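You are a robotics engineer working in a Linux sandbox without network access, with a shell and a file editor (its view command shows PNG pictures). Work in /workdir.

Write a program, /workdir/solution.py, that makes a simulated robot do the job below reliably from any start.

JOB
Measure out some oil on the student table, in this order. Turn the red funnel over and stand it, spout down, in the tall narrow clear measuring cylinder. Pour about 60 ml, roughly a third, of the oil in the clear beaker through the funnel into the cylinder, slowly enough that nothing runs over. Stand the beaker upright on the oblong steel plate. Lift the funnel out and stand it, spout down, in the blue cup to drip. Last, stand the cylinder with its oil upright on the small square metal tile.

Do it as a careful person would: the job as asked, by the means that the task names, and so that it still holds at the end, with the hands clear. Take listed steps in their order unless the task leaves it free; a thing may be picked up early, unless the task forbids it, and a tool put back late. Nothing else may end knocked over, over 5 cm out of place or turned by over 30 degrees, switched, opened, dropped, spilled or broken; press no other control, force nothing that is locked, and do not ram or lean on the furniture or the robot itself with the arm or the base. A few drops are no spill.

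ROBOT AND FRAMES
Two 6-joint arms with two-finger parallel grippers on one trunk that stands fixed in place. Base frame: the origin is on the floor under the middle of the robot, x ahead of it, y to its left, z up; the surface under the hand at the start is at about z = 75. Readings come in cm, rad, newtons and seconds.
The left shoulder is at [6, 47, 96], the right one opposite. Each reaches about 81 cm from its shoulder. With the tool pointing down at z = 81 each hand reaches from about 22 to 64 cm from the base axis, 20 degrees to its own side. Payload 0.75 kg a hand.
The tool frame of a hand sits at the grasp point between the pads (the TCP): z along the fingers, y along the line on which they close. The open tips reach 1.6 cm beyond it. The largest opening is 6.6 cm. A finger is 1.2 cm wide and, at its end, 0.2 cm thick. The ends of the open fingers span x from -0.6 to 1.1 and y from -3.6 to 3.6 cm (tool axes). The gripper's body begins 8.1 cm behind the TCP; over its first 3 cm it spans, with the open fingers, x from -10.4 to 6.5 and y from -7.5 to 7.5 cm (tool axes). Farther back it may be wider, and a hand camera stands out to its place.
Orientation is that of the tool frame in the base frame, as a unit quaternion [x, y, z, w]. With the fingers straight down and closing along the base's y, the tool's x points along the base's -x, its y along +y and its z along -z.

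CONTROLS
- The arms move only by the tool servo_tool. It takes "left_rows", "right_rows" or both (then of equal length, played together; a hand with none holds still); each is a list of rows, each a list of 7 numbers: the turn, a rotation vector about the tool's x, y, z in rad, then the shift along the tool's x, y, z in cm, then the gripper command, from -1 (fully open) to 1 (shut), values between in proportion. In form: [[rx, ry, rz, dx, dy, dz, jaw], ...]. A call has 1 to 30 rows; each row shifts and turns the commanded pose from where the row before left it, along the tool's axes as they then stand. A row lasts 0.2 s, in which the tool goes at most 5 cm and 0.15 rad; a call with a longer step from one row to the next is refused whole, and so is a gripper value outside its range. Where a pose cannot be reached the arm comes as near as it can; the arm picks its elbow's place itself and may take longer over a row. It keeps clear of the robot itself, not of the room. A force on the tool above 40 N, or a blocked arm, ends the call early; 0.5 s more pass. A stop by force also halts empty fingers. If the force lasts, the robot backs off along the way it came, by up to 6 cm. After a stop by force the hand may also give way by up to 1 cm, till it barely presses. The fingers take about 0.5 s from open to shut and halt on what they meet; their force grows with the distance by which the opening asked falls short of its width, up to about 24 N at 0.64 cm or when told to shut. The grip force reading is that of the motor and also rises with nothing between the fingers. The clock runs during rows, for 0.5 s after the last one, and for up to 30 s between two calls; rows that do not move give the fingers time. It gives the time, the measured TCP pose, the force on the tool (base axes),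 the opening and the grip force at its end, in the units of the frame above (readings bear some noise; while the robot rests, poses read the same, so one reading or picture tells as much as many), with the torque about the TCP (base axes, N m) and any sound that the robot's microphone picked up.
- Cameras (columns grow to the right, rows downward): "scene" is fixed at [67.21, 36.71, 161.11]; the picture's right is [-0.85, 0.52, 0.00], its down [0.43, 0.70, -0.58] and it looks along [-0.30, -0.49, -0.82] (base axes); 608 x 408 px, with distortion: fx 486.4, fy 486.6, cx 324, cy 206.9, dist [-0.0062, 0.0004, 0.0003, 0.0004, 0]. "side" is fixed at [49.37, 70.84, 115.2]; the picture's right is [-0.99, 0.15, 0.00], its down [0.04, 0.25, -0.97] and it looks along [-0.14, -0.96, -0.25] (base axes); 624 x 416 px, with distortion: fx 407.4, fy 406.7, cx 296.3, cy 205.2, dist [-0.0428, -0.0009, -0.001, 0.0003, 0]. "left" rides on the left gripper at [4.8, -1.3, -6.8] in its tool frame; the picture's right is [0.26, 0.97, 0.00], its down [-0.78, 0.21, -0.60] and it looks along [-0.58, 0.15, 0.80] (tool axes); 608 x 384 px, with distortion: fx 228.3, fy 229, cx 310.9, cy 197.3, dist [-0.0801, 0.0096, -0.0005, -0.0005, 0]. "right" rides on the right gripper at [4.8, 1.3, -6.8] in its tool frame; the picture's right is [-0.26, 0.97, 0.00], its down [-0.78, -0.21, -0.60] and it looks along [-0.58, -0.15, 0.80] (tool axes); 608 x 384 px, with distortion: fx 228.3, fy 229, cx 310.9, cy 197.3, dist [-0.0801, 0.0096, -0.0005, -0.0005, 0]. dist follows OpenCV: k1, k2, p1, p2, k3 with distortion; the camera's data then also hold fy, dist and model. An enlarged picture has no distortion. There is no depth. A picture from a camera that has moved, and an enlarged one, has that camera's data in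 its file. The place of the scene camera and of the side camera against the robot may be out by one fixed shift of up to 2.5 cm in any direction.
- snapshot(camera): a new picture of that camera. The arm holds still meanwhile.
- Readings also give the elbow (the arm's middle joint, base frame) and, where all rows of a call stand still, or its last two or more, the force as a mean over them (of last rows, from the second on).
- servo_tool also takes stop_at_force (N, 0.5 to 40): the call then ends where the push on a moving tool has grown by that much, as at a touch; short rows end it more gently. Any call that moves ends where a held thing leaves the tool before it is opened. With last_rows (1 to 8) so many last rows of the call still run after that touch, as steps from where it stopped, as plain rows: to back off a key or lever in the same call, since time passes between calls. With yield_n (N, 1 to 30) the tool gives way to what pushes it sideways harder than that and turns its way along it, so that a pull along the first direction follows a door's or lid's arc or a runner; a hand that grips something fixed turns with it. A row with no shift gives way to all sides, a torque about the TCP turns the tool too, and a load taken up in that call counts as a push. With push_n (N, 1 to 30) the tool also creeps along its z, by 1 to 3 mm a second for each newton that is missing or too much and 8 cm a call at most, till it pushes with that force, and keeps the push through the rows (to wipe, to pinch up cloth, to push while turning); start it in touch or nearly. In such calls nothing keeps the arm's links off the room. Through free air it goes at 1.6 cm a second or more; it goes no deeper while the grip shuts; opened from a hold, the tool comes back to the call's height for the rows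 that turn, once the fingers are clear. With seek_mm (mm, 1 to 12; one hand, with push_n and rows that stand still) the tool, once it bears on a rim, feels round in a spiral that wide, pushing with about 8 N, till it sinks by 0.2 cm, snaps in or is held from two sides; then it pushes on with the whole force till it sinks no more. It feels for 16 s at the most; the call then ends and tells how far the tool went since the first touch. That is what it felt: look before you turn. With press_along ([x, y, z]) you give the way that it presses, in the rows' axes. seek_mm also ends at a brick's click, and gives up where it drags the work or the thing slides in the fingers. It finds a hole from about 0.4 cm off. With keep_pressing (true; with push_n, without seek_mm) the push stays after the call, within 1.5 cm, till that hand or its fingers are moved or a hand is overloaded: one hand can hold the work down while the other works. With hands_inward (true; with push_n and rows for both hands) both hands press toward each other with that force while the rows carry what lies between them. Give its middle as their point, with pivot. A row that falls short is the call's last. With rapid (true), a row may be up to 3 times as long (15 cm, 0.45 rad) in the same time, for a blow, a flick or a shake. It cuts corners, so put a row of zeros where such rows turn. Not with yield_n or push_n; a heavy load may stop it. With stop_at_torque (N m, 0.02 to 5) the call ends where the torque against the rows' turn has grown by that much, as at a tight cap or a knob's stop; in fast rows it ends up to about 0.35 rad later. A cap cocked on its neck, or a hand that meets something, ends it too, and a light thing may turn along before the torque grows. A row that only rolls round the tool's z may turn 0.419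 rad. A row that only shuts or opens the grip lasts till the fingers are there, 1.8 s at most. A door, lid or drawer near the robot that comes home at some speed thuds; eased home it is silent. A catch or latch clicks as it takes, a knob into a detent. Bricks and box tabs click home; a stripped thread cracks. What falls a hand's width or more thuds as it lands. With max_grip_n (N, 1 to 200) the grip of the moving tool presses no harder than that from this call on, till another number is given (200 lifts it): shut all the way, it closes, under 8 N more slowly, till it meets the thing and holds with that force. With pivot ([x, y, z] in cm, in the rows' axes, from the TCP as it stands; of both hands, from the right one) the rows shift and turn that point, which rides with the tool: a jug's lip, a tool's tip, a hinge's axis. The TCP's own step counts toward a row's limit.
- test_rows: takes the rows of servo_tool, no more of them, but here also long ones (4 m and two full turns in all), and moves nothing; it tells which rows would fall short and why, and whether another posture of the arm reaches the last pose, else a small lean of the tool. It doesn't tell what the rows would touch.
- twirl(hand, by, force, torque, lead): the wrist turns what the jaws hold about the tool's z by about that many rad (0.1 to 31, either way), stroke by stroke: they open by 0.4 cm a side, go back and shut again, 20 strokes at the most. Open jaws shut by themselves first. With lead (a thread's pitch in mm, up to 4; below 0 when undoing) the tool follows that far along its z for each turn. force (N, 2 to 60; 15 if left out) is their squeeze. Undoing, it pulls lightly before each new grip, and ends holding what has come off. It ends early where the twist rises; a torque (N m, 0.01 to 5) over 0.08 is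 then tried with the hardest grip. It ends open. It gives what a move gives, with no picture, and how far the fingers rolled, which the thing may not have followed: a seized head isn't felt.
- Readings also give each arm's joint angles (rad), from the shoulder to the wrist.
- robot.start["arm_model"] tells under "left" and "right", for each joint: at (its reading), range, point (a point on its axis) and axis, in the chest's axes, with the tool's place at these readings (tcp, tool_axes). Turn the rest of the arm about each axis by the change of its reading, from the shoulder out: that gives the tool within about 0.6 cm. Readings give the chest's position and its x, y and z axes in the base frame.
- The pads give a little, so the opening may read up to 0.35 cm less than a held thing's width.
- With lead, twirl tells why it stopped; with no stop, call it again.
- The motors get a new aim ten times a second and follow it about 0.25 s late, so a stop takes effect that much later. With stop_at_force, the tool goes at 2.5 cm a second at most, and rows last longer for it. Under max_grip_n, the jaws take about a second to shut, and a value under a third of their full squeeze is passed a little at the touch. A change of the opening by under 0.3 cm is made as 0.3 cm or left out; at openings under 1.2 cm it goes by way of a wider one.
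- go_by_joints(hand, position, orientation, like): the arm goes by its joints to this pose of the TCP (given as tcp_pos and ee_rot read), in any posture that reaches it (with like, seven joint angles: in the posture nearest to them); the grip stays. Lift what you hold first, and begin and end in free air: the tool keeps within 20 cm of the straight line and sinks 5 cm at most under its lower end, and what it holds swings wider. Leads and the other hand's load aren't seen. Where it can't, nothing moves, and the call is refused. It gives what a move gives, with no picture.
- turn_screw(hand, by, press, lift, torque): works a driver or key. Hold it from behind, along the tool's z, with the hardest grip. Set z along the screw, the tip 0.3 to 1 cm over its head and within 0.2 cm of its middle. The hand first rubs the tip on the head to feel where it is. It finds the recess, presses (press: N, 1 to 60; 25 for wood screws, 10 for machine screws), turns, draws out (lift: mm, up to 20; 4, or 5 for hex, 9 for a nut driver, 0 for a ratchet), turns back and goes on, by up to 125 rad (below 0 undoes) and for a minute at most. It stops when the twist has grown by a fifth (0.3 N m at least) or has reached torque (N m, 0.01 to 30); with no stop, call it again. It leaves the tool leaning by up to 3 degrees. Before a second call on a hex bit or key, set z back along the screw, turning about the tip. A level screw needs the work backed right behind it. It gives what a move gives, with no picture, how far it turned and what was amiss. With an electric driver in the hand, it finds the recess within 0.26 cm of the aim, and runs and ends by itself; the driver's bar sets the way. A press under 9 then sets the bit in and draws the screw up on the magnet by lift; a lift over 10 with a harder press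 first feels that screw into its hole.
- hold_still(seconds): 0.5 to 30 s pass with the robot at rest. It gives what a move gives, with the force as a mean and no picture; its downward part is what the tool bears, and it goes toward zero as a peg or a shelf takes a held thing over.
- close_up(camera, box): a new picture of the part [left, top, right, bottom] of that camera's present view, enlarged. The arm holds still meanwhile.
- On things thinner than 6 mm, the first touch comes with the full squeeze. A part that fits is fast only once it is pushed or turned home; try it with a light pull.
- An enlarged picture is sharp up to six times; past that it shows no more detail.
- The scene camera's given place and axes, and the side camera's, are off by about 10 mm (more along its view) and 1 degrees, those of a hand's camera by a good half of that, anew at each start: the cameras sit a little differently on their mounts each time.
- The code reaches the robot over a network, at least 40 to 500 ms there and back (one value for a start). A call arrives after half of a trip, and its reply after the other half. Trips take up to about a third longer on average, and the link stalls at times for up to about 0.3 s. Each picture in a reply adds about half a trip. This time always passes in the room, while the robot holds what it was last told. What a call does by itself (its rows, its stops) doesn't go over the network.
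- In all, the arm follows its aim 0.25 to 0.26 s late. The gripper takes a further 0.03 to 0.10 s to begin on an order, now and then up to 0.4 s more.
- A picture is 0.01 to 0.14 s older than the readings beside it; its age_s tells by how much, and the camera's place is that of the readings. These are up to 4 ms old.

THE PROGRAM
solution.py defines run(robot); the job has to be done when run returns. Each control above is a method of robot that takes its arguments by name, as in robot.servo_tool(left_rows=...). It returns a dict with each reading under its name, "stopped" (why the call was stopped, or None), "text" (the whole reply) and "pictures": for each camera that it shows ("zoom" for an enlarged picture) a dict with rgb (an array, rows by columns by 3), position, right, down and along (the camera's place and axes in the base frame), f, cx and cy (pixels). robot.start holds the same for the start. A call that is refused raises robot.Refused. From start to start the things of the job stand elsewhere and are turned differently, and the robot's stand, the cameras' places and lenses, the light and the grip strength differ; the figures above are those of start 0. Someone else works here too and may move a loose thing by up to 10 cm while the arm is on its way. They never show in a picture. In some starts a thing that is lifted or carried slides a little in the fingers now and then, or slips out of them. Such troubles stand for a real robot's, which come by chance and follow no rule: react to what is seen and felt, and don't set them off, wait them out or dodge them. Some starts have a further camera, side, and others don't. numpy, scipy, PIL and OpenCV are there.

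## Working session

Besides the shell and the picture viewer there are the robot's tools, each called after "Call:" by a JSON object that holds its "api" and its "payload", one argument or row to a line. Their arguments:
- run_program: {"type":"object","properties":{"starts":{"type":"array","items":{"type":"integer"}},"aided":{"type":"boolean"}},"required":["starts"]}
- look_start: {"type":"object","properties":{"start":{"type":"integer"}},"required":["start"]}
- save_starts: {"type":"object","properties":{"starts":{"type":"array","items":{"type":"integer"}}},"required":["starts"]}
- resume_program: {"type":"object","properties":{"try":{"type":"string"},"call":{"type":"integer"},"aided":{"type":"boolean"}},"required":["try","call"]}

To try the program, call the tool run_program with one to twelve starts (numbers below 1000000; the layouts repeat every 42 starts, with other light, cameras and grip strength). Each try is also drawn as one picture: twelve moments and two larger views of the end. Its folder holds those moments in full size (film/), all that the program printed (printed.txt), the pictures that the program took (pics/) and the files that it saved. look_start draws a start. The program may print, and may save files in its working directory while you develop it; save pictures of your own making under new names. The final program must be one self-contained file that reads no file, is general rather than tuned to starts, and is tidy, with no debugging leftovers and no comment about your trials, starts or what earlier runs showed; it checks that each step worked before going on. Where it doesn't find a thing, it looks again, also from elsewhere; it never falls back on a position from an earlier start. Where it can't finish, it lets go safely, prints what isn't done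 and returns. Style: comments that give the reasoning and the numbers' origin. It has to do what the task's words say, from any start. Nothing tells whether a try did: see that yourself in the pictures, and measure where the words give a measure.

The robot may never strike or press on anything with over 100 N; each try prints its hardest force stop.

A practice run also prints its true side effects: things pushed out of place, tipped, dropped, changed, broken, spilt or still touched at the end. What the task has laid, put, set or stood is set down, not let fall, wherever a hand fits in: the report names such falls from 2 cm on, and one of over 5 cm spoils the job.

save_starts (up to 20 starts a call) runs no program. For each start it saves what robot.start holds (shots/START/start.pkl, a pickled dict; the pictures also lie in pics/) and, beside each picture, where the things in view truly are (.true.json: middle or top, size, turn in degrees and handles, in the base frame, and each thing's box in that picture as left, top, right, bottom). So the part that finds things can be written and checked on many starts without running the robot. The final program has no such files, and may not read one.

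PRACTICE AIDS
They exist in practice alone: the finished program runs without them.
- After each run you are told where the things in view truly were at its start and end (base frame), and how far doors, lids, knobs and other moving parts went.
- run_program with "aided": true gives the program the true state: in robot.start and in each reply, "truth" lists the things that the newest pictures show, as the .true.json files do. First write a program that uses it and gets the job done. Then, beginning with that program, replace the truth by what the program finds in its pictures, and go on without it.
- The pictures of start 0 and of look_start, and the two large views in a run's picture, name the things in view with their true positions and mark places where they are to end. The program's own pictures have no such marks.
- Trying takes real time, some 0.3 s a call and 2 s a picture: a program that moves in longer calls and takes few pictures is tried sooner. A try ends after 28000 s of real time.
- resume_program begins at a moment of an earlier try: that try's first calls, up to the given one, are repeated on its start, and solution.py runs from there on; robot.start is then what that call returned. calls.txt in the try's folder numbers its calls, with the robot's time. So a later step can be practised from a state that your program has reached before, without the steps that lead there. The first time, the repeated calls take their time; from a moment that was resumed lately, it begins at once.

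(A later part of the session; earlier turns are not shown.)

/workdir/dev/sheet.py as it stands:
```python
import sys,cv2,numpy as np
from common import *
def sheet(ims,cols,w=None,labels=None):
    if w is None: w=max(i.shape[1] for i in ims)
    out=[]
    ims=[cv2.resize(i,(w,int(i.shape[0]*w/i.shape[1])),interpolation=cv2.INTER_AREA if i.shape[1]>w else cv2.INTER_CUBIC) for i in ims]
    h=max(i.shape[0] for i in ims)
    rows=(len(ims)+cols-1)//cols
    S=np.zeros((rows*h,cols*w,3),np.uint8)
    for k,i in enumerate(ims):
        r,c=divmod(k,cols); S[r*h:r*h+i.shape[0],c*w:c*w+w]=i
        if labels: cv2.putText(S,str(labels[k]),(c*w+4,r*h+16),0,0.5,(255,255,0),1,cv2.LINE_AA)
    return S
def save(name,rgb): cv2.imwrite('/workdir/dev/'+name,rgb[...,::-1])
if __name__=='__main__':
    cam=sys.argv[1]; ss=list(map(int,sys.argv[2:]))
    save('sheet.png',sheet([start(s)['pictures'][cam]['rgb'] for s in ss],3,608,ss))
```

```bash
cd /workdir; cat src/p6_job.py
```

```text
# ---------------------------------------------------------------------------
# Moving and looking with both arms
# ---------------------------------------------------------------------------

# Hand poses high over the table (x, y toward the hand's side, z, heading, dip) that together show all of it.
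OVERLOOKS = [(27, 12, 112, -0.1, 1.25), (48, 27, 110, -1.25, 1.1), (33, 28, 111, -0.7, 0.95)]
# The plainest things are fitted first: they fix the camera's pose for the faint ones.
PLAINEST_FIRST = ("cup", "funnel", "plate", "tile", "cylinder", "beaker")


def overlook(hand, x, y, z, heading, dip):
    return inverse(hand, shift(x, SIDE[hand] * y, z) @ aim(SIDE[hand] * heading, dip), 1)


class Workplace:
    """The two arms, and what their cameras have shown of the table."""

    def __init__(self, robot):
        self.robot = robot
        readings = dict(robot.start)
        self.arms = {hand: Arm(robot, hand, readings) for hand in HANDS}
        self.world = World({hand: invert(forward(hand, arm.q)) @ camera_pose(robot.start["pictures"][hand])
                            for hand, arm in self.arms.items()})
        self.rechecked = set()    # things that were missed in passing, and then found where they had been
        self.rng = np.random.default_rng(0)
        self.whim = 0.0           # chance added to merits, so that a second try differs from the first
        self.sync()

    # -- moving --

    def sync(self):
        for hand, arm in self.arms.items():
            self.world.arm_at(hand, arm.q)

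    def openings(self):
        return {hand: arm.opening for hand, arm in self.arms.items()}

    def free_hands(self):
        return [hand for hand in HANDS if hand not in self.world.holder.values()]

    def planner(self, hand):
        self.sync()
        return Planner(self.world, hand, self.arms[hand].goal, self.openings(), self.rng)

    def ranked(self, merits):
        """The indices of the choices that can be done at all, best first."""
        merits = merits + self.whim * self.rng.standard_normal(merits.shape)
        order = np.argsort(-merits, axis=None)[:np.isfinite(merits).sum()][:300]
        return list(zip(*np.unravel_index(order, merits.shape)))

    def follow(self, hand, path, pace, settle=None):
        self.arms[hand].follow(path - self.world.offsets(hand), pace)
        if settle:
            self.arms[hand].settle(settle)
        self.sync()

    def choose(self, hand, merits, postures):
        """The best choice whose first posture the arm has a way to, and that way, the other arm aside."""
        planner, tried = self.planner(hand), []
        for choice in self.ranked(merits):
            goal = postures[choice][0]
            if len(tried) < 6 and all(travel(goal, other) > 0.6 for other in tried):
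                tried.append(goal)
                with contextlib.suppress(Trouble):
                    return choice, planner.way(goal, arms=False)
        raise Trouble(f"the {hand} arm has no way to get there")

    def go(self, hand, q):
        self.follow(hand, self.planner(hand).way(q), 1.0)

    def go_near(self, hand, way, name, pace):
        """Goes along a way that ends near a thing; the other hand sees that it is still there before the last 15 cm."""
        planner = self.planner(hand)
        path = planner.way(way[-1], way[::10])
        places = planner.tool(path)[:, :3, 3]
        far = np.flatnonzero(length(places - places[-1]) > 15)
        if len(far) and far[-1] > 5:
            self.follow(hand, path[:far[-1]], pace)
            path = path[far[-1]:]
        self.confirm([OTHER[hand]], name)
        self.follow(hand, path, pace)

    def glide(self, hand, T, pace=0.3, settle=None):
        self.follow(hand, self.planner(hand).line(T), pace, settle)

    def grip(self, hand, opening, rows=3):
        self.arms[hand].grip(opening, rows)
        self.sync()

    def tool(self, hand):
        """The true pose that the tool is being held at."""
        planner = self.planner(hand)
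        return planner.tool(planner.start)

    def marks(self, name, T=None):
        """A few points on a thing that a watching hand should see."""
        T = self.world.pose(name) if T is None else T
        if name in SLAB:
            return apply(T, np.array(list(itertools.product((-1, 1), (-1, 1), (1,)))) * SLAB[name])
        return apply(T, np.vstack([ring(r, z, np.arange(4) * np.pi / 2)[0] for z, r in PROFILE[name][[0, -1]]]))

    def watch(self, hand, points, dips, postures=(), way=(), unlike=()):
        """Brings this hand to where it sees the points while the other comes that way and works in these postures.

        dips bounds how steeply it looks down, and unlike holds places that it has looked from already.
        """
        worker, planner = self.planner(OTHER[hand]), self.planner(hand)
        busy = worker.spheres(np.array([worker.start, *postures]), worker.opening).reshape(-1, 4)
        q, merits = planner.lookouts(points, busy, dips)
        for posture in way[::20]:
            merits -= np.maximum(8 - gap_between(planner.spheres(q, FULL_OPENING), worker.spheres(posture, FULL_OPENING)), 0) / 3
        for place in unlike:
            merits -= np.maximum(25 - length(planner.tool(q)[:, :3, 3] - place), 0) / 3
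        for posture in [q[index] for index in self.ranked(merits)[:3]] + [overlook(hand, *OVERLOOKS[-1])]:
            try:
                path = planner.way(posture)
            except Trouble:
                continue
            return self.follow(hand, path, 1.0)
        raise Trouble(f"the {hand} hand finds no place to watch from")

    # -- looking --

    def view(self, hand, picture=None):
        if picture is None:
            picture = self.robot.snapshot(camera=hand)["pictures"][hand]
        return View(hand, picture, dict(self.world.q), self.openings(), self.world.mounts[hand])

    def sight(self, view, name):
        """Fits a thing in a view with the least doubt that explains the picture, and learns from it if it is good."""
        world, best = self.world, None
        if name in world.holder:
            doubts = [slide * world.sliding(name) for slide in (0.12, 0.5, 1.5, 3.5)]
        elif name == "funnel" and world.pose(name)[2, 2] < 0.9:
            doubts = [0.12 * LOOSE, 0.5 * LOOSE]  # anywhere but on its mouth it may rock
        else:
            doubts = [0.06 * STANDING, 0.6 * STANDING]
        # Only its own hand's camera is near enough to tell a small slide of a glass from clutter behind it.
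        enough = 0.55 if name in GLASSES and world.holder.get(name) == OTHER[view.hand] else 0.8
        for doubt, needed in zip(doubts, (enough, enough, 0.55, 0.0)):
            fit = world.fit(view, name, doubt)
            if best is None or fit.matched > best.matched + 4 and fit.quality > best.quality + 0.08:
                best = fit
            if best.share < 0.25 or best.quality > needed:
                break
        if best.good:
            world.accept(best)
            if name == "funnel":
                world.vote_on_tab(view)
        return best

    def look(self, *hands):
        """Takes a picture with each hand and updates what it shows; gives the things found and those clearly missing."""
        found, missing = set(), set()
        for hand in hands:
            view = self.view(hand)
            for name in sorted(PLAINEST_FIRST, key=self.world.holder.__contains__):
                if name not in self.world.lost:
                    fit = self.sight(view, name)
                    if fit.good:
                        found.add(name)
                    elif fit.share > 0.6 and fit.quality < 0.35:
                        missing.add(name)
        return found, missing - found

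    def confirm(self, hands, *names):
        """Looks with these hands, and ends the present plan unless the named things are seen and no other is gone."""
        places = {name: self.world.place(name) for name in names}
        found, missing = self.look(*hands)
        if (set(names) | missing) - found and len(hands) == 1:
            found |= self.look(OTHER[hands[0]])[0]
        gone = (set(names) - found | missing - found - self.rechecked) - set(self.world.holder)
        self.world.lost |= gone
        if gone:
            raise Trouble(f"the {' and the '.join(sorted(gone))} is not seen in its place")
        for name in set(names) - set(self.world.holder):
            if length(self.world.place(name) - places[name]) > 2:
                raise Trouble(f"the {name} has been moved")

    def track(self, views, names, least=0.55):
        """Fits these things in pictures taken before, where they are clearly seen."""
        for view in views:
            for hand in HANDS:
                self.world.arm_at(hand, view.q[hand])
            for name in names:
                fit = self.world.fit(view, name)
                if fit.good and fit.quality > least:
                    self.world.accept(fit)
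                    if name == "funnel":
                        self.world.vote_on_tab(view)
        self.sync()

    def seat(self, support):
        """The pose of a thing that stands on the middle of a slab, or of the funnel in a vessel."""
        T = at(self.world.place(support))
        return raised(T, SLAB[support][2]) if support in SLAB else raised(T, FUNNEL_REST[support]) @ turn(Y, np.pi)

    def locate(self, views, name, least=0.85):
        """Looks for a thing all over the table in these pictures.

        Support and matched share add up to over 1 on the thing itself, and stay under 0.8 on
        anything else; least is the sum that counts as finding it.
        """
        world = self.world
        last = world.pose(name) if name in world.anchor else None
        world.anchor.pop(name, None)
        known = [] if last is None else [last]
        if name == "funnel":
            known += [self.seat(vessel) for vessel in FUNNEL_REST if vessel in world.anchor]
        options = [(world.support(views, name, T[None], 1.0, 1.0)[0], T) for T in known] + world.candidates(views, name)
        if name == "funnel":
            options += world.candidates(views, name, fallen=True)

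        def start_at(T):
            world.put(name, T, 0.5 * (LOOSE if name == "funnel" else STANDING))

        def merit(option):
            start_at(option[1])
            fits = [fit for fit in (world.fit(view, name) for view in views) if fit.share > 0.3]
            return option[0] + sum(fit.matched for fit in fits) / (sum(fit.seen for fit in fits) + 30)
        merits = [merit(option) if option[0] > 0.1 else 0.0 for option in options]
        if max(merits) < least:
            world.anchor.pop(name, None)
            if last is not None:
                start_at(last)
            return
        start_at(options[np.argmax(merits)][1])
        if name == "funnel":
            world.tab_votes[:] = 0
        if name == "beaker" and last is None:
            world.gauge_beaker(views, 1.5)
        self.track(views, [name])
        world.lost.discard(name)
        if last is not None and length(world.place(name) - last[:3, 3]) < 1.5:
            self.rechecked.add(name)

    def survey(self):
        """Finds the six things and the arms' errors from pictures taken high over the table."""
        world = self.world
        views = [self.view(hand, self.robot.start["pictures"][hand]) for hand in HANDS]
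        for hand, arm in self.arms.items():
            for number, pose in enumerate(OVERLOOKS):
                if number == 0:
                    arm.jump(overlook(hand, *pose))
                else:
                    arm.follow(overlook(hand, *pose)[None])
                self.sync()
                views.append(self.view(hand))
        self.track(views[:2], ["fingers"])
        # The funnel and the cup are plain to see in single pictures, and then tie the pictures together.
        for name in ("funnel", "cup"):
            found = [world.candidates([view], name)[0] for view in views]
            places = np.array([T[:3, 3] for _, T in found])
            agreeing = (length(places[:, None] - places) < 8) * np.array([max(support, 0.01) for support, _ in found]) ** 3
            weights = agreeing[agreeing.sum(1).argmax()]
            world.put(name, at(weights @ places / weights.sum()), STANDING * [4, 4, 1, 1, 1, 0.01])
        self.track(views + views, ["funnel", "cup"], 0.7)
        for name in PLAINEST_FIRST:
            if name in world.anchor and world.support(views, name, world.pose(name)[None], 1.0, 1.0)[0] > 0.4:
                world.lost.discard(name)
            else:
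                self.locate(views, name)

    def find_lost(self, views, least):
        world = self.world
        self.track(views, [name for name in PLAINEST_FIRST if name not in world.lost and name not in world.holder])
        for name in ("cup", "plate", "tile", "cylinder", "funnel", "beaker"):  # each after what it may stand on
            if name in world.lost:
                self.locate(views, name, least)

    def look_around(self):
        """Looks for the lost things from where the hands are, and then from new places around where they last were."""
        world = self.world
        self.find_lost([self.view(hand) for hand in HANDS], 1.05)  # two pictures mislead more easily than four
        if not world.lost:
            return
        centres = [world.place(name) * [1, 1, 0] if name in world.anchor else [48, 4, 0] for name in world.lost]
        points = np.vstack([ring(10.0, TABLE + 4, np.arange(6) * np.pi / 3)[0] + centre for centre in centres])
        views = []
        for hand in self.free_hands():
            places = []
            for _ in range(4 // len(self.free_hands())):
                self.watch(hand, points, (0.65, 1.0), unlike=places)
                places.append(self.tool(hand)[:3, 3])
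                views.append(self.view(hand))
        self.find_lost(views, 0.85)
        if world.lost:
            raise Trouble(f"the {' and the '.join(sorted(world.lost))} cannot be found")
```

```bash
cd /workdir; cat src/p7_job.py
```

```text
# ---------------------------------------------------------------------------
# The job
# ---------------------------------------------------------------------------

HOVER = 7.0  # how far back from a grip the hand stops to look
# How far a thing is raised to come free: the funnel's spout reaches 8.6 cm down into the cup.
LIFT = {"funnel": 10.0, "beaker": 4.5, "cylinder": 4.5}
WANTED = 60.0  # ml
MENISCUS = 0.1  # the level is seen about this much higher than the volume makes it
POUR_TILTS = np.radians([0, 16, 32, 46, 58, 70])


class Job(Workplace):
    def __init__(self, robot):
        super().__init__(robot)
        self.grips = dict.fromkeys(HANDS, BY_WAIST)  # the kind of grip that each hand last went for
        self.tries = collections.Counter()           # how often each step has been begun
        self.poured = 0.0
        self.pouring_over = False

    # -- rating picks and places, by (wrist bend, grip, heading) --

    def rate_picks(self, planner, name, grips):
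        T = planner.things[name] @ HEADINGS @ grips.poses[:, None]
        merit, q = planner.rate(np.stack([grips.backed(T, HOVER), grips.backed(T, 3.0), T, raised(T, LIFT[name] / 2),
                                          raised(T, LIFT[name])], -3), opening=grips.opening, target=name)
        if grips is BY_RIM:
            merit[..., self.near_tab(bearing(HEADINGS[:, :3, 0]))] = -np.inf
        return merit - grips.penalties[:, None] - 0.2 * np.nan_to_num(travel(q[..., 0, :], planner.start)), q

    def near_tab(self, angles):
        return np.abs(wrap(angles[:, None] - self.world.tab_places())).min(1) < 0.6

    def rate_places(self, hand, name, grips, goal, poses=None):
        """Rates setting a thing down at goal and drawing back; poses stand in for the grips' own."""
        planner = self.planner(hand)
        planner.things[name] = goal
        T = goal @ HEADINGS @ (grips.poses if poses is None else poses)[:, None]
        return planner.rate(np.stack([raised(T, LIFT[name]), raised(T, LIFT[name] / 2), T, grips.backed(T, 3.0),
                                      grips.backed(T, HOVER)], -3), opening=grips.opening, target=name)

    def rate_held_place(self, name, goal):
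        hand = self.world.holder[name]
        merit, q = self.rate_places(hand, name, self.grips[hand], goal, invert(self.world.in_hand(name))[None])
        return merit - 0.7 * np.nan_to_num(travel(q[..., 0, :], self.planner(hand).start)), q

    # -- picking and placing --

    def pick(self, name, grips, outlook):
        """Lifts a thing.  outlook(hand) gives, for each grip, the merit of what is to follow with it."""
        hands = self.free_hands()
        rated = [self.rate_picks(self.planner(hand), name, grips) for hand in hands]
        merits = np.array([merit + np.reshape(outlook(hand), (-1, 1)) for hand, (merit, _) in zip(hands, rated)])
        choices = self.ranked(merits)
        if not choices:
            raise Trouble(f"no hand can get at the {name}")
        which = choices[0][0]
        hand, q = hands[which], rated[which][1]
        (bend, grip, heading), way = self.choose(hand, merits[which], q)
        self.watch(OTHER[hand], self.marks(name), (0.5, 0.9), q[bend, grip, heading, :3], way)
        self.grip(hand, grips.opening)
        self.go_near(hand, way, name, 1.0)
        self.close_in(hand, name, grips, HEADINGS[heading] @ grips.poses[grip])
        self.glide(hand, raised(self.tool(hand), LIFT[name]), 0.2)
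        self.check_hold(name)

    def close_in(self, hand, name, grips, grip):
        """Brings the fingers onto a thing in three steps, aiming anew from a picture before each, and shuts them."""
        world = self.world
        self.grips[hand] = grips
        for back, within in ((4.7, 0.3), (2.4, 0.15)):
            self.confirm([hand], name)
            self.glide(hand, grips.backed(world.pose(name) @ grip, back), settle=within)
        if name == "beaker":  # from this near its oil's height shows well
            world.gauge_beaker([self.view(hand)], 0.6)
        self.look(hand)
        self.glide(hand, world.pose(name) @ grip, 0.12)
        self.grip(hand, 0.0, 5)
        if not self.holds(hand):
            if name not in world.holder:
                world.lost.add(name)
            raise Trouble(f"the {name} is not between the fingers")
        world.hand_over(name, hand)
        world.loosen(name, 0.2 * LOOSE)  # the pads draw it into line

    def holds(self, hand):
        least, most = self.grips[hand].widths
        return least < self.arms[hand].opening < most

    def check_hold(self, name, *others):
        """Sees where a thing now sits in the fingers, since it may have slid or dropped, and that others are in place."""
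        hand = self.world.holder[name]
        if not self.holds(hand):
            raise Trouble(f"the {name} has slipped out")
        self.confirm([hand, OTHER[hand]], *others)

    def set_down(self, name, support=None, spot=None):
        """Carries a held thing over its support, or a spot on the table, and sets it down there."""
        world = self.world
        hand = world.holder[name]
        grips, supports = self.grips[hand], [support] if support else []

        def goal():
            return self.seat(support) if support else spot
        merits, q = self.rate_held_place(name, goal())
        choice, way = self.choose(hand, merits, q)
        heading = HEADINGS[choice[2]]

        def tool_at(height):
            return raised(goal() @ heading @ invert(world.in_hand(name)), height)
        marks = np.vstack([self.marks(name, goal()), *map(self.marks, supports)])
        self.watch(OTHER[hand], marks, (0.4, 0.75), q[choice][:3], way)
        self.go_near(hand, way, support or name, 0.7)
        self.check_hold(name, *supports)
        self.glide(hand, tool_at(LIFT[name]), settle=0.3)
        self.glide(hand, tool_at(1.5), settle=0.15)
        self.check_hold(name)
        # Heights are known to about 2 mm: a glass is pressed that far home, the funnel settles by itself.
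        self.glide(hand, tool_at(0.2 if name == "funnel" else -0.2), 0.08)
        self.let_go(name, goal() @ heading)

    def let_go(self, name, T):
        """Opens on a thing that stands at T, and sees it stay there as the fingers draw back."""
        world = self.world
        hand = world.holder[name]
        grips, pose = self.grips[hand], self.tool(hand)
        self.grip(hand, grips.opening, 5)
        world.put(name, T, 0.2 * LOOSE if name == "funnel" else 0.3 * STANDING)
        if grips is BY_FOOT:
            # The open fingers barely clear the beaker.  If it comes along, it is slid back, and they go lower.
            for sink in (0.3, 0.7, 1.1):
                self.glide(hand, raised(pose, -sink), 0.1)
                self.glide(hand, raised(grips.backed(pose, 2.4), -sink), 0.1)
                if name in self.look(OTHER[hand], hand)[0] and length(world.place(name) - T[:3, 3]) < 1.3:
                    break
                world.put(name, T, 0.3 * STANDING)
            else:
                self.glide(hand, grips.backed(pose, 3.0), 0.1)
        self.glide(hand, grips.backed(pose, HOVER), 0.2)
        self.confirm([OTHER[hand]], name)
        self.grip(hand, FULL_OPENING)

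    def move(self, name, grips, support=None, spot=None):
        """Stands a glass on a slab or at a spot."""
        if name not in self.world.holder:
            goal = self.seat(support) if support else spot
            self.pick(name, grips, lambda hand: self.rate_places(hand, name, grips, goal)[0].max((0, 2)))
        self.set_down(name, support, spot)

    def free_spots(self, name):
        """Places on the bare table among the things of the job, where nothing else lies, nearest first."""
        world = self.world
        spots = np.array([[x, y, TABLE] for x in range(28, 60, 2) for y in range(-14, 30, 2)], float)
        things = [other for other in world.anchor if other not in world.holder]
        hull = cv2.convexHull(np.float32([world.place(other)[:2] for other in things]))
        room = np.min([distance_to(other, apply(invert(world.pose(other)), spots)) - (2 if other in SLAB else 6)
                       for other in things if other != name], 0)
        inside = np.array([cv2.pointPolygonTest(hull, tuple(spot[:2]), True) for spot in spots])
        spots = spots[(room > PROFILE[name][0, 1]) & (inside > -3)]
        return at(spots[np.argsort(length(spots - world.place(name)))])

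    # -- the funnel --

    def funnel_into(self, vessel):
        world = self.world

        def seats(hand):
            # A hand that cannot reach the vessel can still pass the funnel on, at a cost.
            return np.maximum(self.rate_places(hand, "funnel", BY_RIM, self.seat(vessel))[0].max((0, 2)), -8)
        if "funnel" not in world.holder:
            if world.pose("funnel")[2, 2] > 0.8:
                # On its mouth it offers only the spout, but fingers on the spout cannot enter the
                # vessel, so the other hand will take it over by the rim.
                self.pick("funnel", BY_SPOUT, lambda hand: seats(OTHER[hand]).max())
            else:
                self.pick("funnel", BY_RIM, seats)
        for _ in range(2):
            giver = world.holder["funnel"]
            if self.grips[giver] is BY_SPOUT or not self.ranked(self.rate_held_place("funnel", self.seat(vessel))[0]):
                self.pass_funnel(giver, seats(OTHER[giver]))
        self.set_down("funnel", vessel)

    def pass_funnel(self, giver, outlook):
        """The other hand takes the funnel over by its rim, in the air; outlook holds a merit for each grip."""
        world, taker, rng, count = self.world, OTHER[giver], self.rng, 5000
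        give, take, grips = self.planner(giver), self.planner(taker), self.grips[giver]
        take.things.pop("funnel")
        # The funnel is shown mouth up, leaning toward the taker, in the space between the two arms.
        places = rng.uniform([27, -8, 108], [45, 12, 122], (count, 3)) * [1, SIDE[taker], 1]
        toward = bearing(SHOULDER[taker] - places) + rng.uniform(-0.8, 0.8, count)
        lean, spin = rng.uniform(0, 0.9 if grips is BY_SPOUT else 0.3, count), rng.uniform(-np.pi, np.pi, count)
        shown = at(places) @ turn(Z, toward) @ turn(Y, lean) @ turn(X, np.pi) @ turn(Z, spin)
        held = shown @ invert(world.in_hand("funnel"))
        merit_a, qa = give.rate(np.stack([held, grips.backed(held, HOVER)], 1), opening=grips.opening)
        around, which = rng.uniform(-0.9, 0.9, count), rng.integers(len(BY_RIM.poses), size=count)
        pinch = turn(Z, around - spin) @ BY_RIM.poses[which]
        merit_b, qb = take.rate(np.stack([BY_RIM.backed(shown @ pinch, HOVER), shown @ pinch], 1), opening=BY_RIM.opening)
        merit_a -= 0.4 * np.nan_to_num(travel(qa[..., 0, :], give.start))
        merit_b -= 0.4 * np.nan_to_num(travel(qb[..., 0, :], take.start))
        qa, qb = qa[merit_a.argmax(0), np.arange(count)], qb[merit_b.argmax(0), np.arange(count)]
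        merits = merit_a.max(0) + merit_b.max(0) + (outlook - BY_RIM.penalties)[which]
        merits -= 3 * np.abs(np.sin(lean) * np.sin(around))  # its weight should not twist the pinch
        merits[self.near_tab(around - spin)] = -np.inf
        for best, in self.ranked(merits):
            if gap_between(give.spheres(qa[best, 0], grips.opening), take.spheres(qb[best, 1], BY_RIM.opening)) > 3:
                break
        else:
            raise Trouble("no way to hand the funnel over")
        self.watch(taker, apply(shown[best], surface_spheres("funnel")[::5, :3]), (0.0, 0.6), [qa[best, 0]])
        self.go(giver, qa[best, 0])
        self.check_hold("funnel")
        self.grip(taker, BY_RIM.opening)
        slid = at(world.place("funnel") - shown[best, :3, 3]) @ shown[best] @ invert(world.pose("funnel"))
        if length(world.place("funnel") - places[best]) > 3 or length(to_six(slid)[3:]) > 0.25:
            raise Trouble("the funnel has slid in the fingers")
        self.go(taker, qb[best, 0])
        self.close_in(taker, "funnel", BY_RIM, pinch[best])
        self.draw_back(giver)
        self.check_hold("funnel")

    def draw_back(self, hand):
        """Opens a hand and takes it back along the way it came."""
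        grips = self.grips[hand]
        self.grip(hand, grips.opening)
        self.glide(hand, grips.backed(self.tool(hand), HOVER))
        self.grip(hand, FULL_OPENING)

    # -- pouring --

    @staticmethod
    def pour_poses(mouth, heading, tilts):
        """Beaker poses that pour along heading (a turn about z) into the funnel whose mouth is at that place."""
        # Slow oil runs back 2 to 3 cm along the glass, so the lip is held only 1 cm short of the
        # axis; and as low as lets the wall, with a finger under it, pass over the rim.
        height = np.minimum(9 * np.cos(tilts), 4.8 / np.tan(np.maximum(tilts, 0.01))) + 2.4
        return at(mouth) @ heading @ shift(-1.0, 0, height) @ turn(Y, tilts) @ shift(-radius("beaker", 9.0), 0, -9.0)

    def rate_pours(self, hand, poses, cylinder):
        """Merits (bend, grip, twist, heading), postures and twists of pouring into a cylinder with that pose."""
        planner = self.planner(hand)
        funnel = raised(cylinder, FUNNEL_REST["cylinder"]) @ turn(Y, np.pi)
        if not self.rests("funnel", "cylinder"):
            planner.things.update(cylinder=cylinder, funnel=funnel)
        planner.things.pop("beaker", None)
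        angles = np.radians([-120, -90, -60, -30, 30, 60, 90, 120])
        beaker, twists = self.pour_poses(funnel[:3, 3], HEADINGS[:, None], POUR_TILTS), turn(Z, angles)
        merit, q = planner.rate(beaker @ (twists @ poses[:, None])[:, :, None, None], opening=6.3)
        merit[..., planner.gap_to_things(moved_spheres(beaker, surface_spheres("beaker")), ["funnel"]).min(1) < 0.8] = -np.inf
        # Poured by rolling the hand, the oil's weight cannot swing the beaker about the pads.
        return merit - 1.5 * np.abs(np.cos(angles))[:, None], q, twists

    def pouring_hand(self):
        return min(HANDS, key=lambda h: max(length(self.world.place(name) - SHOULDER[h]) for name in ("beaker", "plate")))

    def ease_of_pour(self, place):
        """The merit of pouring into the cylinder if it stands at that place."""
        return self.rate_pours(self.pouring_hand(), BY_FOOT.poses[::2], at(place))[0].max()

    def bring_cylinder_near(self):
        """Stands the cylinder nearer if the hand that serves the beaker and the plate cannot pour into it with ease."""
        place = self.world.place("cylinder")
        held, ease = "cylinder" in self.world.holder, self.ease_of_pour(place)
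        if ease > -4.5 and not held:
            return
        # Pouring is easy up to 64 cm from the shoulder.
        shoulder = SHOULDER[self.pouring_hand()]
        spots = [T for T in self.free_spots("cylinder") if length((T[:3, 3] - shoulder)[:2]) < 64][:24:2]
        merits = [self.ease_of_pour(T[:3, 3]) - 0.1 * length(T[:3, 3] - place) for T in spots]
        if spots and (held or max(merits) > ease + 0.5):
            self.move("cylinder", BY_WAIST, spot=spots[np.argmax(merits)])

    def pour(self):
        world = self.world
        cylinder = at(world.place("cylinder"))
        if "beaker" not in world.holder:
            if np.isinf(self.ease_of_pour(world.place("cylinder"))):
                return self.funnel_into("cup")  # out of the way, so that the cylinder can be brought back within reach
            self.pick("beaker", BY_FOOT, lambda hand: self.rate_pours(hand, BY_FOOT.poses, cylinder)[0].max((0, 2, 3))
                      + self.rate_places(hand, "beaker", BY_FOOT, self.seat("plate"))[0].max((0, 2)))
        hand = world.holder["beaker"]
        grip = invert(world.in_hand("beaker"))
        facing = turn(Z, -bearing(grip[:3, 2]))
        merits, q, twists = self.rate_pours(hand, (facing @ grip)[None], cylinder)
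        choice, way = self.choose(hand, merits - 0.5 * np.nan_to_num(travel(q[..., 0, :], self.planner(hand).start)), q)
        spin, heading = twists[choice[2]] @ facing, HEADINGS[choice[3]]
        foot = self.marks("cylinder")[:4]
        gauge = np.vstack([foot, foot + 7 * UP])
        beaker = self.marks("beaker", self.pour_poses(world.place("funnel"), heading, 0.0))
        # What matters most to see is the oil's level, so its marks count twice.
        marks = np.vstack([gauge, gauge, self.marks("funnel")[:4], beaker[::2]])
        self.watch(OTHER[hand], marks, (0.25, 0.55), q[choice], way)
        self.go_near(hand, way, "funnel", 0.6)
        self.check_hold("beaker", "funnel", "cylinder")
        self.dose(hand, heading, spin)

    def dose(self, hand, heading, spin):
        """Tips the beaker step by step, while the other hand reads the oil's level in enlarged pictures."""
        world, other, tilt = self.world, OTHER[hand], 0.0

        def tool_at(tilts):
            return self.pour_poses(world.place("funnel"), heading, tilts) @ spin @ invert(world.in_hand("beaker"))

        def tip(goal, pace):
            nonlocal tilt
            path = self.planner(hand).along(tool_at(np.linspace(tilt, goal, 2 + int(abs(goal - tilt) / 0.02))[1:]))
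            tilt = goal
            self.follow(hand, path, pace)
        view, foot = self.view(other), self.marks("cylinder")[:4]
        corners = view.project(apply(invert(world.camera(view)), np.vstack([foot - 2 * UP, foot + 11 * UP])))
        box = np.append(np.maximum(corners.min(0) - 8, 0), np.minimum(corners.max(0) + 8, view.rgb.shape[1::-1]))

        def zoom():
            return self.view(other, self.robot.close_up(camera=other, box=box.astype(int).tolist())["pictures"]["zoom"])
        self.glide(hand, tool_at(0.0), settle=0.3)
        tip(0.4, 0.3)  # even a beaker 0.85 full holds its oil up to here
        before, known, earlier = zoom(), max(world.fill["cylinder"], FLOOR), self.poured
        self.sight(before, "cylinder")
        oil = np.interp(world.fill["beaker"], LEVELS, volumes("beaker")) + earlier

        def measure():
            self.robot.hold_still(seconds=4.0)  # the funnel drains
            world.fill["cylinder"] = oil_level(world, before, zoom(), known)
            self.poured = np.interp(world.fill["cylinder"] - MENISCUS, LEVELS, volumes("cylinder"))
        try:
            # Should the level fail to show, what the tilted beaker can hold ends the pour, 20 ml late.
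            least, calibrated = oil - WANTED - 20, False
            while self.poured < WANTED - 3 and beaker_holds(tilt) > max(least, 15) + 1:
                # No step can overshoot: it frees 30 ml at the most, and less than is still missing.
                left = max(beaker_holds(tilt) - min(30.0, 0.9 * (WANTED - self.poured)), least)
                tilts = np.linspace(1.45, 0.1, 136)
                tip(np.interp(left, beaker_holds(tilts), tilts), 0.1)
                for _ in range(5):
                    last = self.poured
                    measure()
                    if self.poured < last + 3 or self.poured > WANTED - 3:
                        break
                if self.poured > earlier + 8 and not calibrated:  # the first oil shows how far the tilt is off
                    least, calibrated = beaker_holds(tilt) + self.poured - WANTED - 20, True
        finally:
            if self.holds(hand):
                self.glide(hand, tool_at(max(tilt - 0.2, 0.0)), 0.3)
                tilt = max(tilt - 0.2, 0.0)
                tip(0.0, 0.3)
                measure()
            world.fill["beaker"] = np.interp(oil - self.poured, volumes("beaker"), LEVELS)
        self.pouring_over = True
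        world.gauge_beaker([self.view(hand)], 0.6)

    # -- the whole --

    def rests(self, name, support):
        """Whether the thing was last seen standing on the slab or in the vessel."""
        world = self.world
        if {name, support} & (world.lost | set(world.holder)):
            return False
        T, seat = world.pose(name), self.seat(support)
        return length(T[:3, 3] - seat[:3, 3]) < (1.4 if support in SLAB else 2.5) and T[2, 2] * seat[2, 2] > 0.9

    def set_up(self):
        if "funnel" not in self.world.holder:
            self.bring_cylinder_near()
        self.funnel_into("cylinder")

    def steps_left(self):
        """What is still to do, in its order: the words, the things it may have in hand, and what does it."""
        steps = [
            (self.pouring_over or self.rests("funnel", "cylinder"),
             "stand the funnel in the cylinder", {"funnel", "cylinder"}, self.set_up),
            (self.pouring_over, "pour the oil", {"beaker"}, self.pour),
            (self.rests("beaker", "plate"),
             "stand the beaker on the plate", {"beaker"}, lambda: self.move("beaker", BY_FOOT, "plate")),
            (self.rests("funnel", "cup"), "stand the funnel in the cup", {"funnel"}, lambda: self.funnel_into("cup")),
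            (self.rests("cylinder", "tile"),
             "stand the cylinder on the tile", {"cylinder"}, lambda: self.move("cylinder", BY_WAIST, "tile"))]
        return [step[1:] for step in steps if not step[0]]

    def next_step(self):
        words, things, action = self.steps_left()[0]
        self.whim = 0.4 * self.tries[words]
        self.tries[words] += 1
        # Every fourth try at a step begins from empty hands, since the grip may be what is amiss.
        if set(self.world.holder) - (things if self.tries[words] % 4 else set()):
            self.put_away()
        else:
            action()

    def recover(self):
        """After a trouble: notes what has dropped, draws empty hands back and finds what is lost."""
        world = self.world
        self.sync()
        for name, hand in list(world.holder.items()):
            if not self.holds(hand):
                world.hand_over(name, None)
                world.lost.add(name)
        for hand in self.free_hands():
            planner = self.planner(hand)
            if planner.gap(planner.start) < 1.5:
                self.attempt(lambda: self.draw_back(hand))
            self.grip(hand, FULL_OPENING)
        if world.lost:
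            self.look_around()
        for name in world.holder:
            self.check_hold(name)

    def stand_clear(self):
        """Takes the empty hands up and away, and looks the table over from there."""
        for hand in self.free_hands():
            self.go(hand, overlook(hand, *OVERLOOKS[-1]))
        self.confirm(HANDS)

    def put_away(self):
        """Lets go of whatever is held, where it can stand."""
        for name, hand in list(self.world.holder.items()):
            places = [dict(spot=spot) for spot in self.free_spots(name)[:40:8]]
            if name == "funnel":
                places = places if self.grips[hand] is BY_SPOUT else [dict(support=vessel) for vessel in FUNNEL_REST]
            for place in places:
                if name not in self.world.holder or self.attempt(lambda: self.set_down(name, **place)):
                    break

    def attempt(self, action):
        """Tells whether the action went through."""
        try:
            action()
            return True
        except (Trouble, self.robot.Refused) as trouble:
            print(f"Trouble: {trouble}")
            return False

    def run(self):
        """Does the steps in turn.  After a trouble it takes stock, and goes on from how things stand then."""
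        calm = self.attempt(self.survey) and not self.world.lost
        for _ in range(30):  # five steps and the last look, with room for a dozen troubles
            if not calm:
                calm = self.attempt(self.recover)
            elif self.steps_left():
                calm = self.attempt(self.next_step)
            else:
                calm = self.attempt(self.stand_clear)
                if calm and not self.steps_left():
                    break
        else:
            self.put_away()
            self.attempt(self.stand_clear)
        left = [words for words, _, _ in self.steps_left()]
        if self.pouring_over and abs(self.poured - WANTED) > 10:
            left.append(f"measure out {WANTED:.0f} ml")
        print(f"Poured about {self.poured:.0f} ml.", "Not done: " + "; ".join(left) + "." if left else "All is done.")


def run(robot):
    Job(robot).run()
```

```bash
cd /workdir; cat dev/dbg.py; cat dev/probe2.py; cat dev/rep.py; cat dev/sh.py; ls runs; df -h /workdir | tail -1
```

```text
# ===== development wrapper =====
import pickle,time,traceback,sys
np.set_printoptions(precision=2,suppress=True,linewidth=220)
_log=open('log.txt','w')
def say(*a): print(*a,file=_log,flush=True)
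LONG=dict(zip(['funnel','measuring cylinder','fresh oil beaker','steel slide plate','condensate cup','polished metal tile'],['funnel','cylinder','beaker','plate','cup','tile']))
class Spy:
    def __init__(s,r): s.r=r; s.start=r.start; s.Refused=r.Refused; s.n=0; s.t=0; s.truth={}; s.pics=0; s.note(r.start)
    def note(s,rep):
        s.t=rep.get('time',s.t)
        for t in rep.get('truth',[]):
            if t['name'] in LONG:
                n=LONG[t['name']]; o=s.truth.get(n)
                if o is not None and JOB and n not in JOB[0].world.holder and (np.abs(np.subtract(o['centre'],t['centre'])).max()>0.25 or abs(o['tilt']-t['tilt'])>2): say('   TRUTH',s.n,n,o['centre'],'->',t['centre'],'tilt',t['tilt'],'yaw',o['yaw'],t['yaw'])
                s.truth[n]=t
        if rep.get('stopped'): say('   STOPPED',s.n,rep['stopped'])
        for l in rep.get('text','').split('\n'):
            if 'sound' in l.lower() or 'heard' in l.lower(): say('   SOUND',s.n,l[:200])
    def __getattr__(s,k):
        def f(**a):
            rep=getattr(s.r,k)(**a); s.n+=1; s.note(rep); return rep
        return f
JOB=[]
_init=Job.__init__
def init(s,robot): _init(s,robot); JOB.append(s)
Job.__init__=init
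def centre_of(w,n):
    T=w.pose(n); h=SLAB[n][2]/2 if n in SLAB else PROFILE[n][-1,0]/2
    p=np.array([0,0,h,1.])
    if n=='funnel':
        a=np.angle(np.exp(1j*w.tab_places()).sum()); p[:2]=np.cos(a),np.sin(a)
    return (T@p)[:3],np.degrees(np.arccos(min(1,abs(T[2,2]))))
FITS=[]; VIEWS=[]
_fit=World.fit
def fit(s,view,name,*a,**k):
    f=_fit(s,view,name,*a,**k); f.ok=False; FITS.append(f); return f
World.fit=fit
_acc=World.accept
def acc(s,f): f.ok=True; _acc(s,f)
World.accept=acc
def paint(im,f):
    if f.seen<12: return
    for p,n,h in zip(f.pixels,f.normals,getattr(f,'hits',[0]*999)):
        a=tuple(np.round(p*16).astype(int).tolist()); b=tuple(np.round((p+2.5*n)*16).astype(int).tolist())
        cv2.line(im,a,b,((0,255,0) if f.ok else (255,255,0)) if h else (255,0,255),1,cv2.LINE_AA,4)
def report(s,tag):
    views=[]
    for f in FITS:
        if not any(f.view is v for v in views): views.append(f.view)
    for v in views:
        im=v.rgb.astype(np.uint8); o=''
        for f in FITS:
            if f.view is v and (f.ok or not any(g.ok and g.view is v and g.name==f.name for g in FITS)):
                paint(im,f)
                if f.share>0.2: o+=f' {f.name[:3]}{"" if f.ok else "!"}{"*" if np.any(f.doubt) else ""} {f.matched}/{f.seen}'+(f'(m{np.sqrt(f.change@np.linalg.solve(f.prior,f.change)):.0f})' if f.ok and f.change@np.linalg.solve(f.prior,f.change)>12 else '')
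        k=v.number; cv2.imwrite(f'v{k:03d}.jpg',im[...,::-1])
        if tag!='survey': say(f'   v{k} {v.hand[0]}',o)
    FITS.clear(); o=''
    for n,t in s.robot.truth.items():
        if n in s.world.anchor and (n in s.world.holder or tag=='survey'):
            c,tl=centre_of(s.world,n); o+=f' {n[:3]} {c-t["centre"]}'+(f' tilt {tl:.0f}/{t["tilt"]} z{t["foot_top_z"][0]}' if n in s.world.holder else '')
    if o: say('   err',o)
import copy
def wrap_(cls,name,after=None,quiet=False):
    f=getattr(cls,name)
    def g(s,*a,**k):
        if not quiet: say(f'[{s.robot.n} t{s.robot.t:.0f}]',name,*[x for x in a if isinstance(x,(str,float,int))])
        r=f(s,*a,**k)
        if after: after(s,r,*a)
        return r
    setattr(cls,name,g)
wrap_(Job,'look',lambda s,r,*a:report(s,''),True); wrap_(Job,'survey',lambda s,r,*a:report(s,'survey'))
wrap_(Job,'look_around',lambda s,r,*a:report(s,'survey'))
for n in ['pick','set_down','pass_funnel','pour','dose','recover','let_go','put_away','stand_clear']: wrap_(Job,n)
_gauge=World.gauge_beaker
def gauge(s,*a):
    k=len(FITS); _gauge(s,*a); del FITS[k:]; say('   gauge %.2f'%s.fill['beaker'])
World.gauge_beaker=gauge
_loc=Job.locate
def loc(s,views,name,*a):
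    k=len(FITS); _loc(s,views,name,*a); FITS[k:]=[f for f in FITS[k:] if f.ok]
    if s.robot.n>14 or name in s.world.lost: say('   locate',name,'LOST' if name in s.world.lost else s.world.place(name))
Job.locate=loc
wrap_(Job,'follow',lambda s,r,h,p,pace,*a:pace>0.5 and say(f'  [{s.robot.n}] go',h[0],s.arms[h].q,'tcp',s.world.tool(h)[:3,3].round(0),'miss %.2f'%s.arms[h].miss()),True)
wrap_(Job,'grip',lambda s,r,h,w,*a:w==0 and say(f'  [{s.robot.n}] shut',h,s.arms[h].opening,'miss %.2f'%s.arms[h].miss()),True)
_lev=oil_level
def oil_level(world,before,view,known):
    s=JOB[0]; r=_lev(world,before,view,known); T=invert(world.camera(view))@world.pose('cylinder'); tilt=np.arccos(s.world.pose('beaker')[2,2].clip(-1,1)); im=view.rgb.astype(np.uint8)
    for p in np.vstack([view.project(apply(T,ring(radius('cylinder',z)-WALL,z,np.arange(24)*np.pi/12)[0])) for z in (FLOOR,r)]): cv2.circle(im,tuple(p.round().astype(int).tolist()),1,(0,255,0),-1)
    cv2.imwrite(f'v{view.number:03d}.jpg',im[...,::-1])
    say(f'   [{s.robot.n} t{s.robot.t:.0f}] v{view.number} tilt {np.degrees(tilt):.1f}/{s.robot.truth.get("beaker",{}).get("tilt")} holds {beaker_holds(tilt):.0f} fill {world.fill["beaker"]:.2f} level {r:.2f} ml {np.interp(r-MENISCUS,LEVELS,volumes("cylinder")):.1f}')
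    return r
def attempt(s,action):
    try: action(); return True
    except (Trouble,s.robot.Refused) as t:
        report(s,'survey'); say(f'[{s.robot.n}] TROUBLE',t,[f.name for f in traceback.extract_tb(sys.exc_info()[2]) if f.name not in('g','f','attempt','<lambda>')]); print('Trouble:',t); return False
Job.attempt=attempt
DUMP=[]
_view=Job.view
def view(s,hand,picture=None):
    v=_view(s,hand,picture); d={k:x for k,x in v.__dict__.items() if k not in('rgb','brightness','clear','cache')}
    v.number=len(DUMP); cv2.imwrite(f'r{v.number:03d}.png',v.rgb.astype(np.uint8)[...,::-1])
    DUMP.append((s.robot.n,d,copy.deepcopy(s.world.__dict__) if hasattr(s,'world') else None,copy.deepcopy(s.robot.truth)))
    return v
Job.view=view
_run=run
def run(robot):
    t0=time.time(); c0=time.process_time()
    try: _run(Spy(robot))
    except Exception: say(traceback.format_exc()[-900:]); print('EXC',traceback.format_exc()[-200:])
    pickle.dump(DUMP,open('dump.pkl','wb'))
    import resource; say('real',round(time.time()-t0),'cpu',round(time.process_time()-c0),'MB',resource.getrusage(0).ru_maxrss//1024)
def run(robot):
    hand='left' if robot.start['left_gripper_width']<6 else 'right'
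    a=Arm(robot,hand); a.jaw=1.0; T=forward(hand,a.q)
    for h in HANDS: robot.snapshot(camera=h)
    up=T[:3,:3].T@UP
    robot.servo_tool(**{hand+'_rows':[[0,0,0,*(0.8*up),1]]*10})
    for i in range(4):
        robot.servo_tool(**{hand+'_rows':[[0,0,-0.02,0,0,0,1]]*28})
    r=robot.hold_still(seconds=30); print([t for t in r.get('truth',[]) if 'cyl' in t['name']])
    r=robot.snapshot(camera=hand); print([t for t in r.get('truth',[]) if 'cyl' in t['name']])
from lib import *
from sheet import *
import pickle,copy
np.set_printoptions(precision=2,suppress=True,linewidth=200)
def dump(run): return pickle.load(open(f'/workdir/runs/{run}/dump.pkl','rb'))
def world_of(d):
    w=World(d['mounts']); w.__dict__.update(copy.deepcopy(d)); return w
def view_of(run,D,i):
    d=D[i][1]; rgb=cv2.imread(f'/workdir/runs/{run}/r{i:03d}.png')[...,::-1]
    pic=dict(rgb=rgb,f=d['focal'][0],fy=d['focal'][1],cx=d['centre'][0],cy=d['centre'][1],dist=d['distortion'],right=[1,0,0],down=[0,1,0],along=[0,0,1],position=[0,0,0])
    v=View(d['hand'],pic,d['q'],d['openings'],np.eye(4)); v.creep=d['creep']; return v
def paint(im,f,ok=True):
    if f.seen<12: return
    for p,n,h in zip(f.pixels,f.normals,getattr(f,'hits',[0]*999)):
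        a=tuple(np.round(p*16).astype(int).tolist()); b=tuple(np.round((p+2.5*n)*16).astype(int).tolist())
        cv2.line(im,a,b,((0,255,0) if ok else (255,255,0)) if h else (255,0,255),1,cv2.LINE_AA,4)
import sys,glob
from sheet import *
run=sys.argv[1]; cols=int(sys.argv[2]); ks=sys.argv[3:]
ims=[]
for k in ks:
    f=f'/workdir/runs/{run}/v{int(k):03d}.jpg' if k.isdigit() else glob.glob(f'/workdir/runs/{run}/{k}*g')[0]
    ims.append(cv2.imread(f)[...,::-1])
save('s1.png',sheet(ims,cols,608 if cols>1 else None,ks))
004_start0
005_start0
006_start1
006_start19
006_start4
007_start19
008_start19
009_start19
010_start19
011_start16
011_start21
011_start23
012_start16
012_start21
012_start23
013_start100
013_start101
013_start102
013_start103
013_start104
013_start105
013_start106
013_start107
013_start108
013_start109
013_start110
013_start111
014_start19
015_start200
015_start201
015_start202
015_start203
015_start204
015_start205
015_start206
015_start207
015_start208
015_start209
015_start211
015_start212
016_start252
016_start256
016_start261
016_start264
016_start268
016_start272
016_start275
016_start281
017_start252
017_start268
017_start272
018_start275
019_start264
020_start256
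021_start264
022_start256
023_start252
023_start268
023_start303
023_start306
023_start317
023_start333
023_start340
023_start347
023_start359
023_start371
/dev/vda        252G  3.9G   78G   5% /
```

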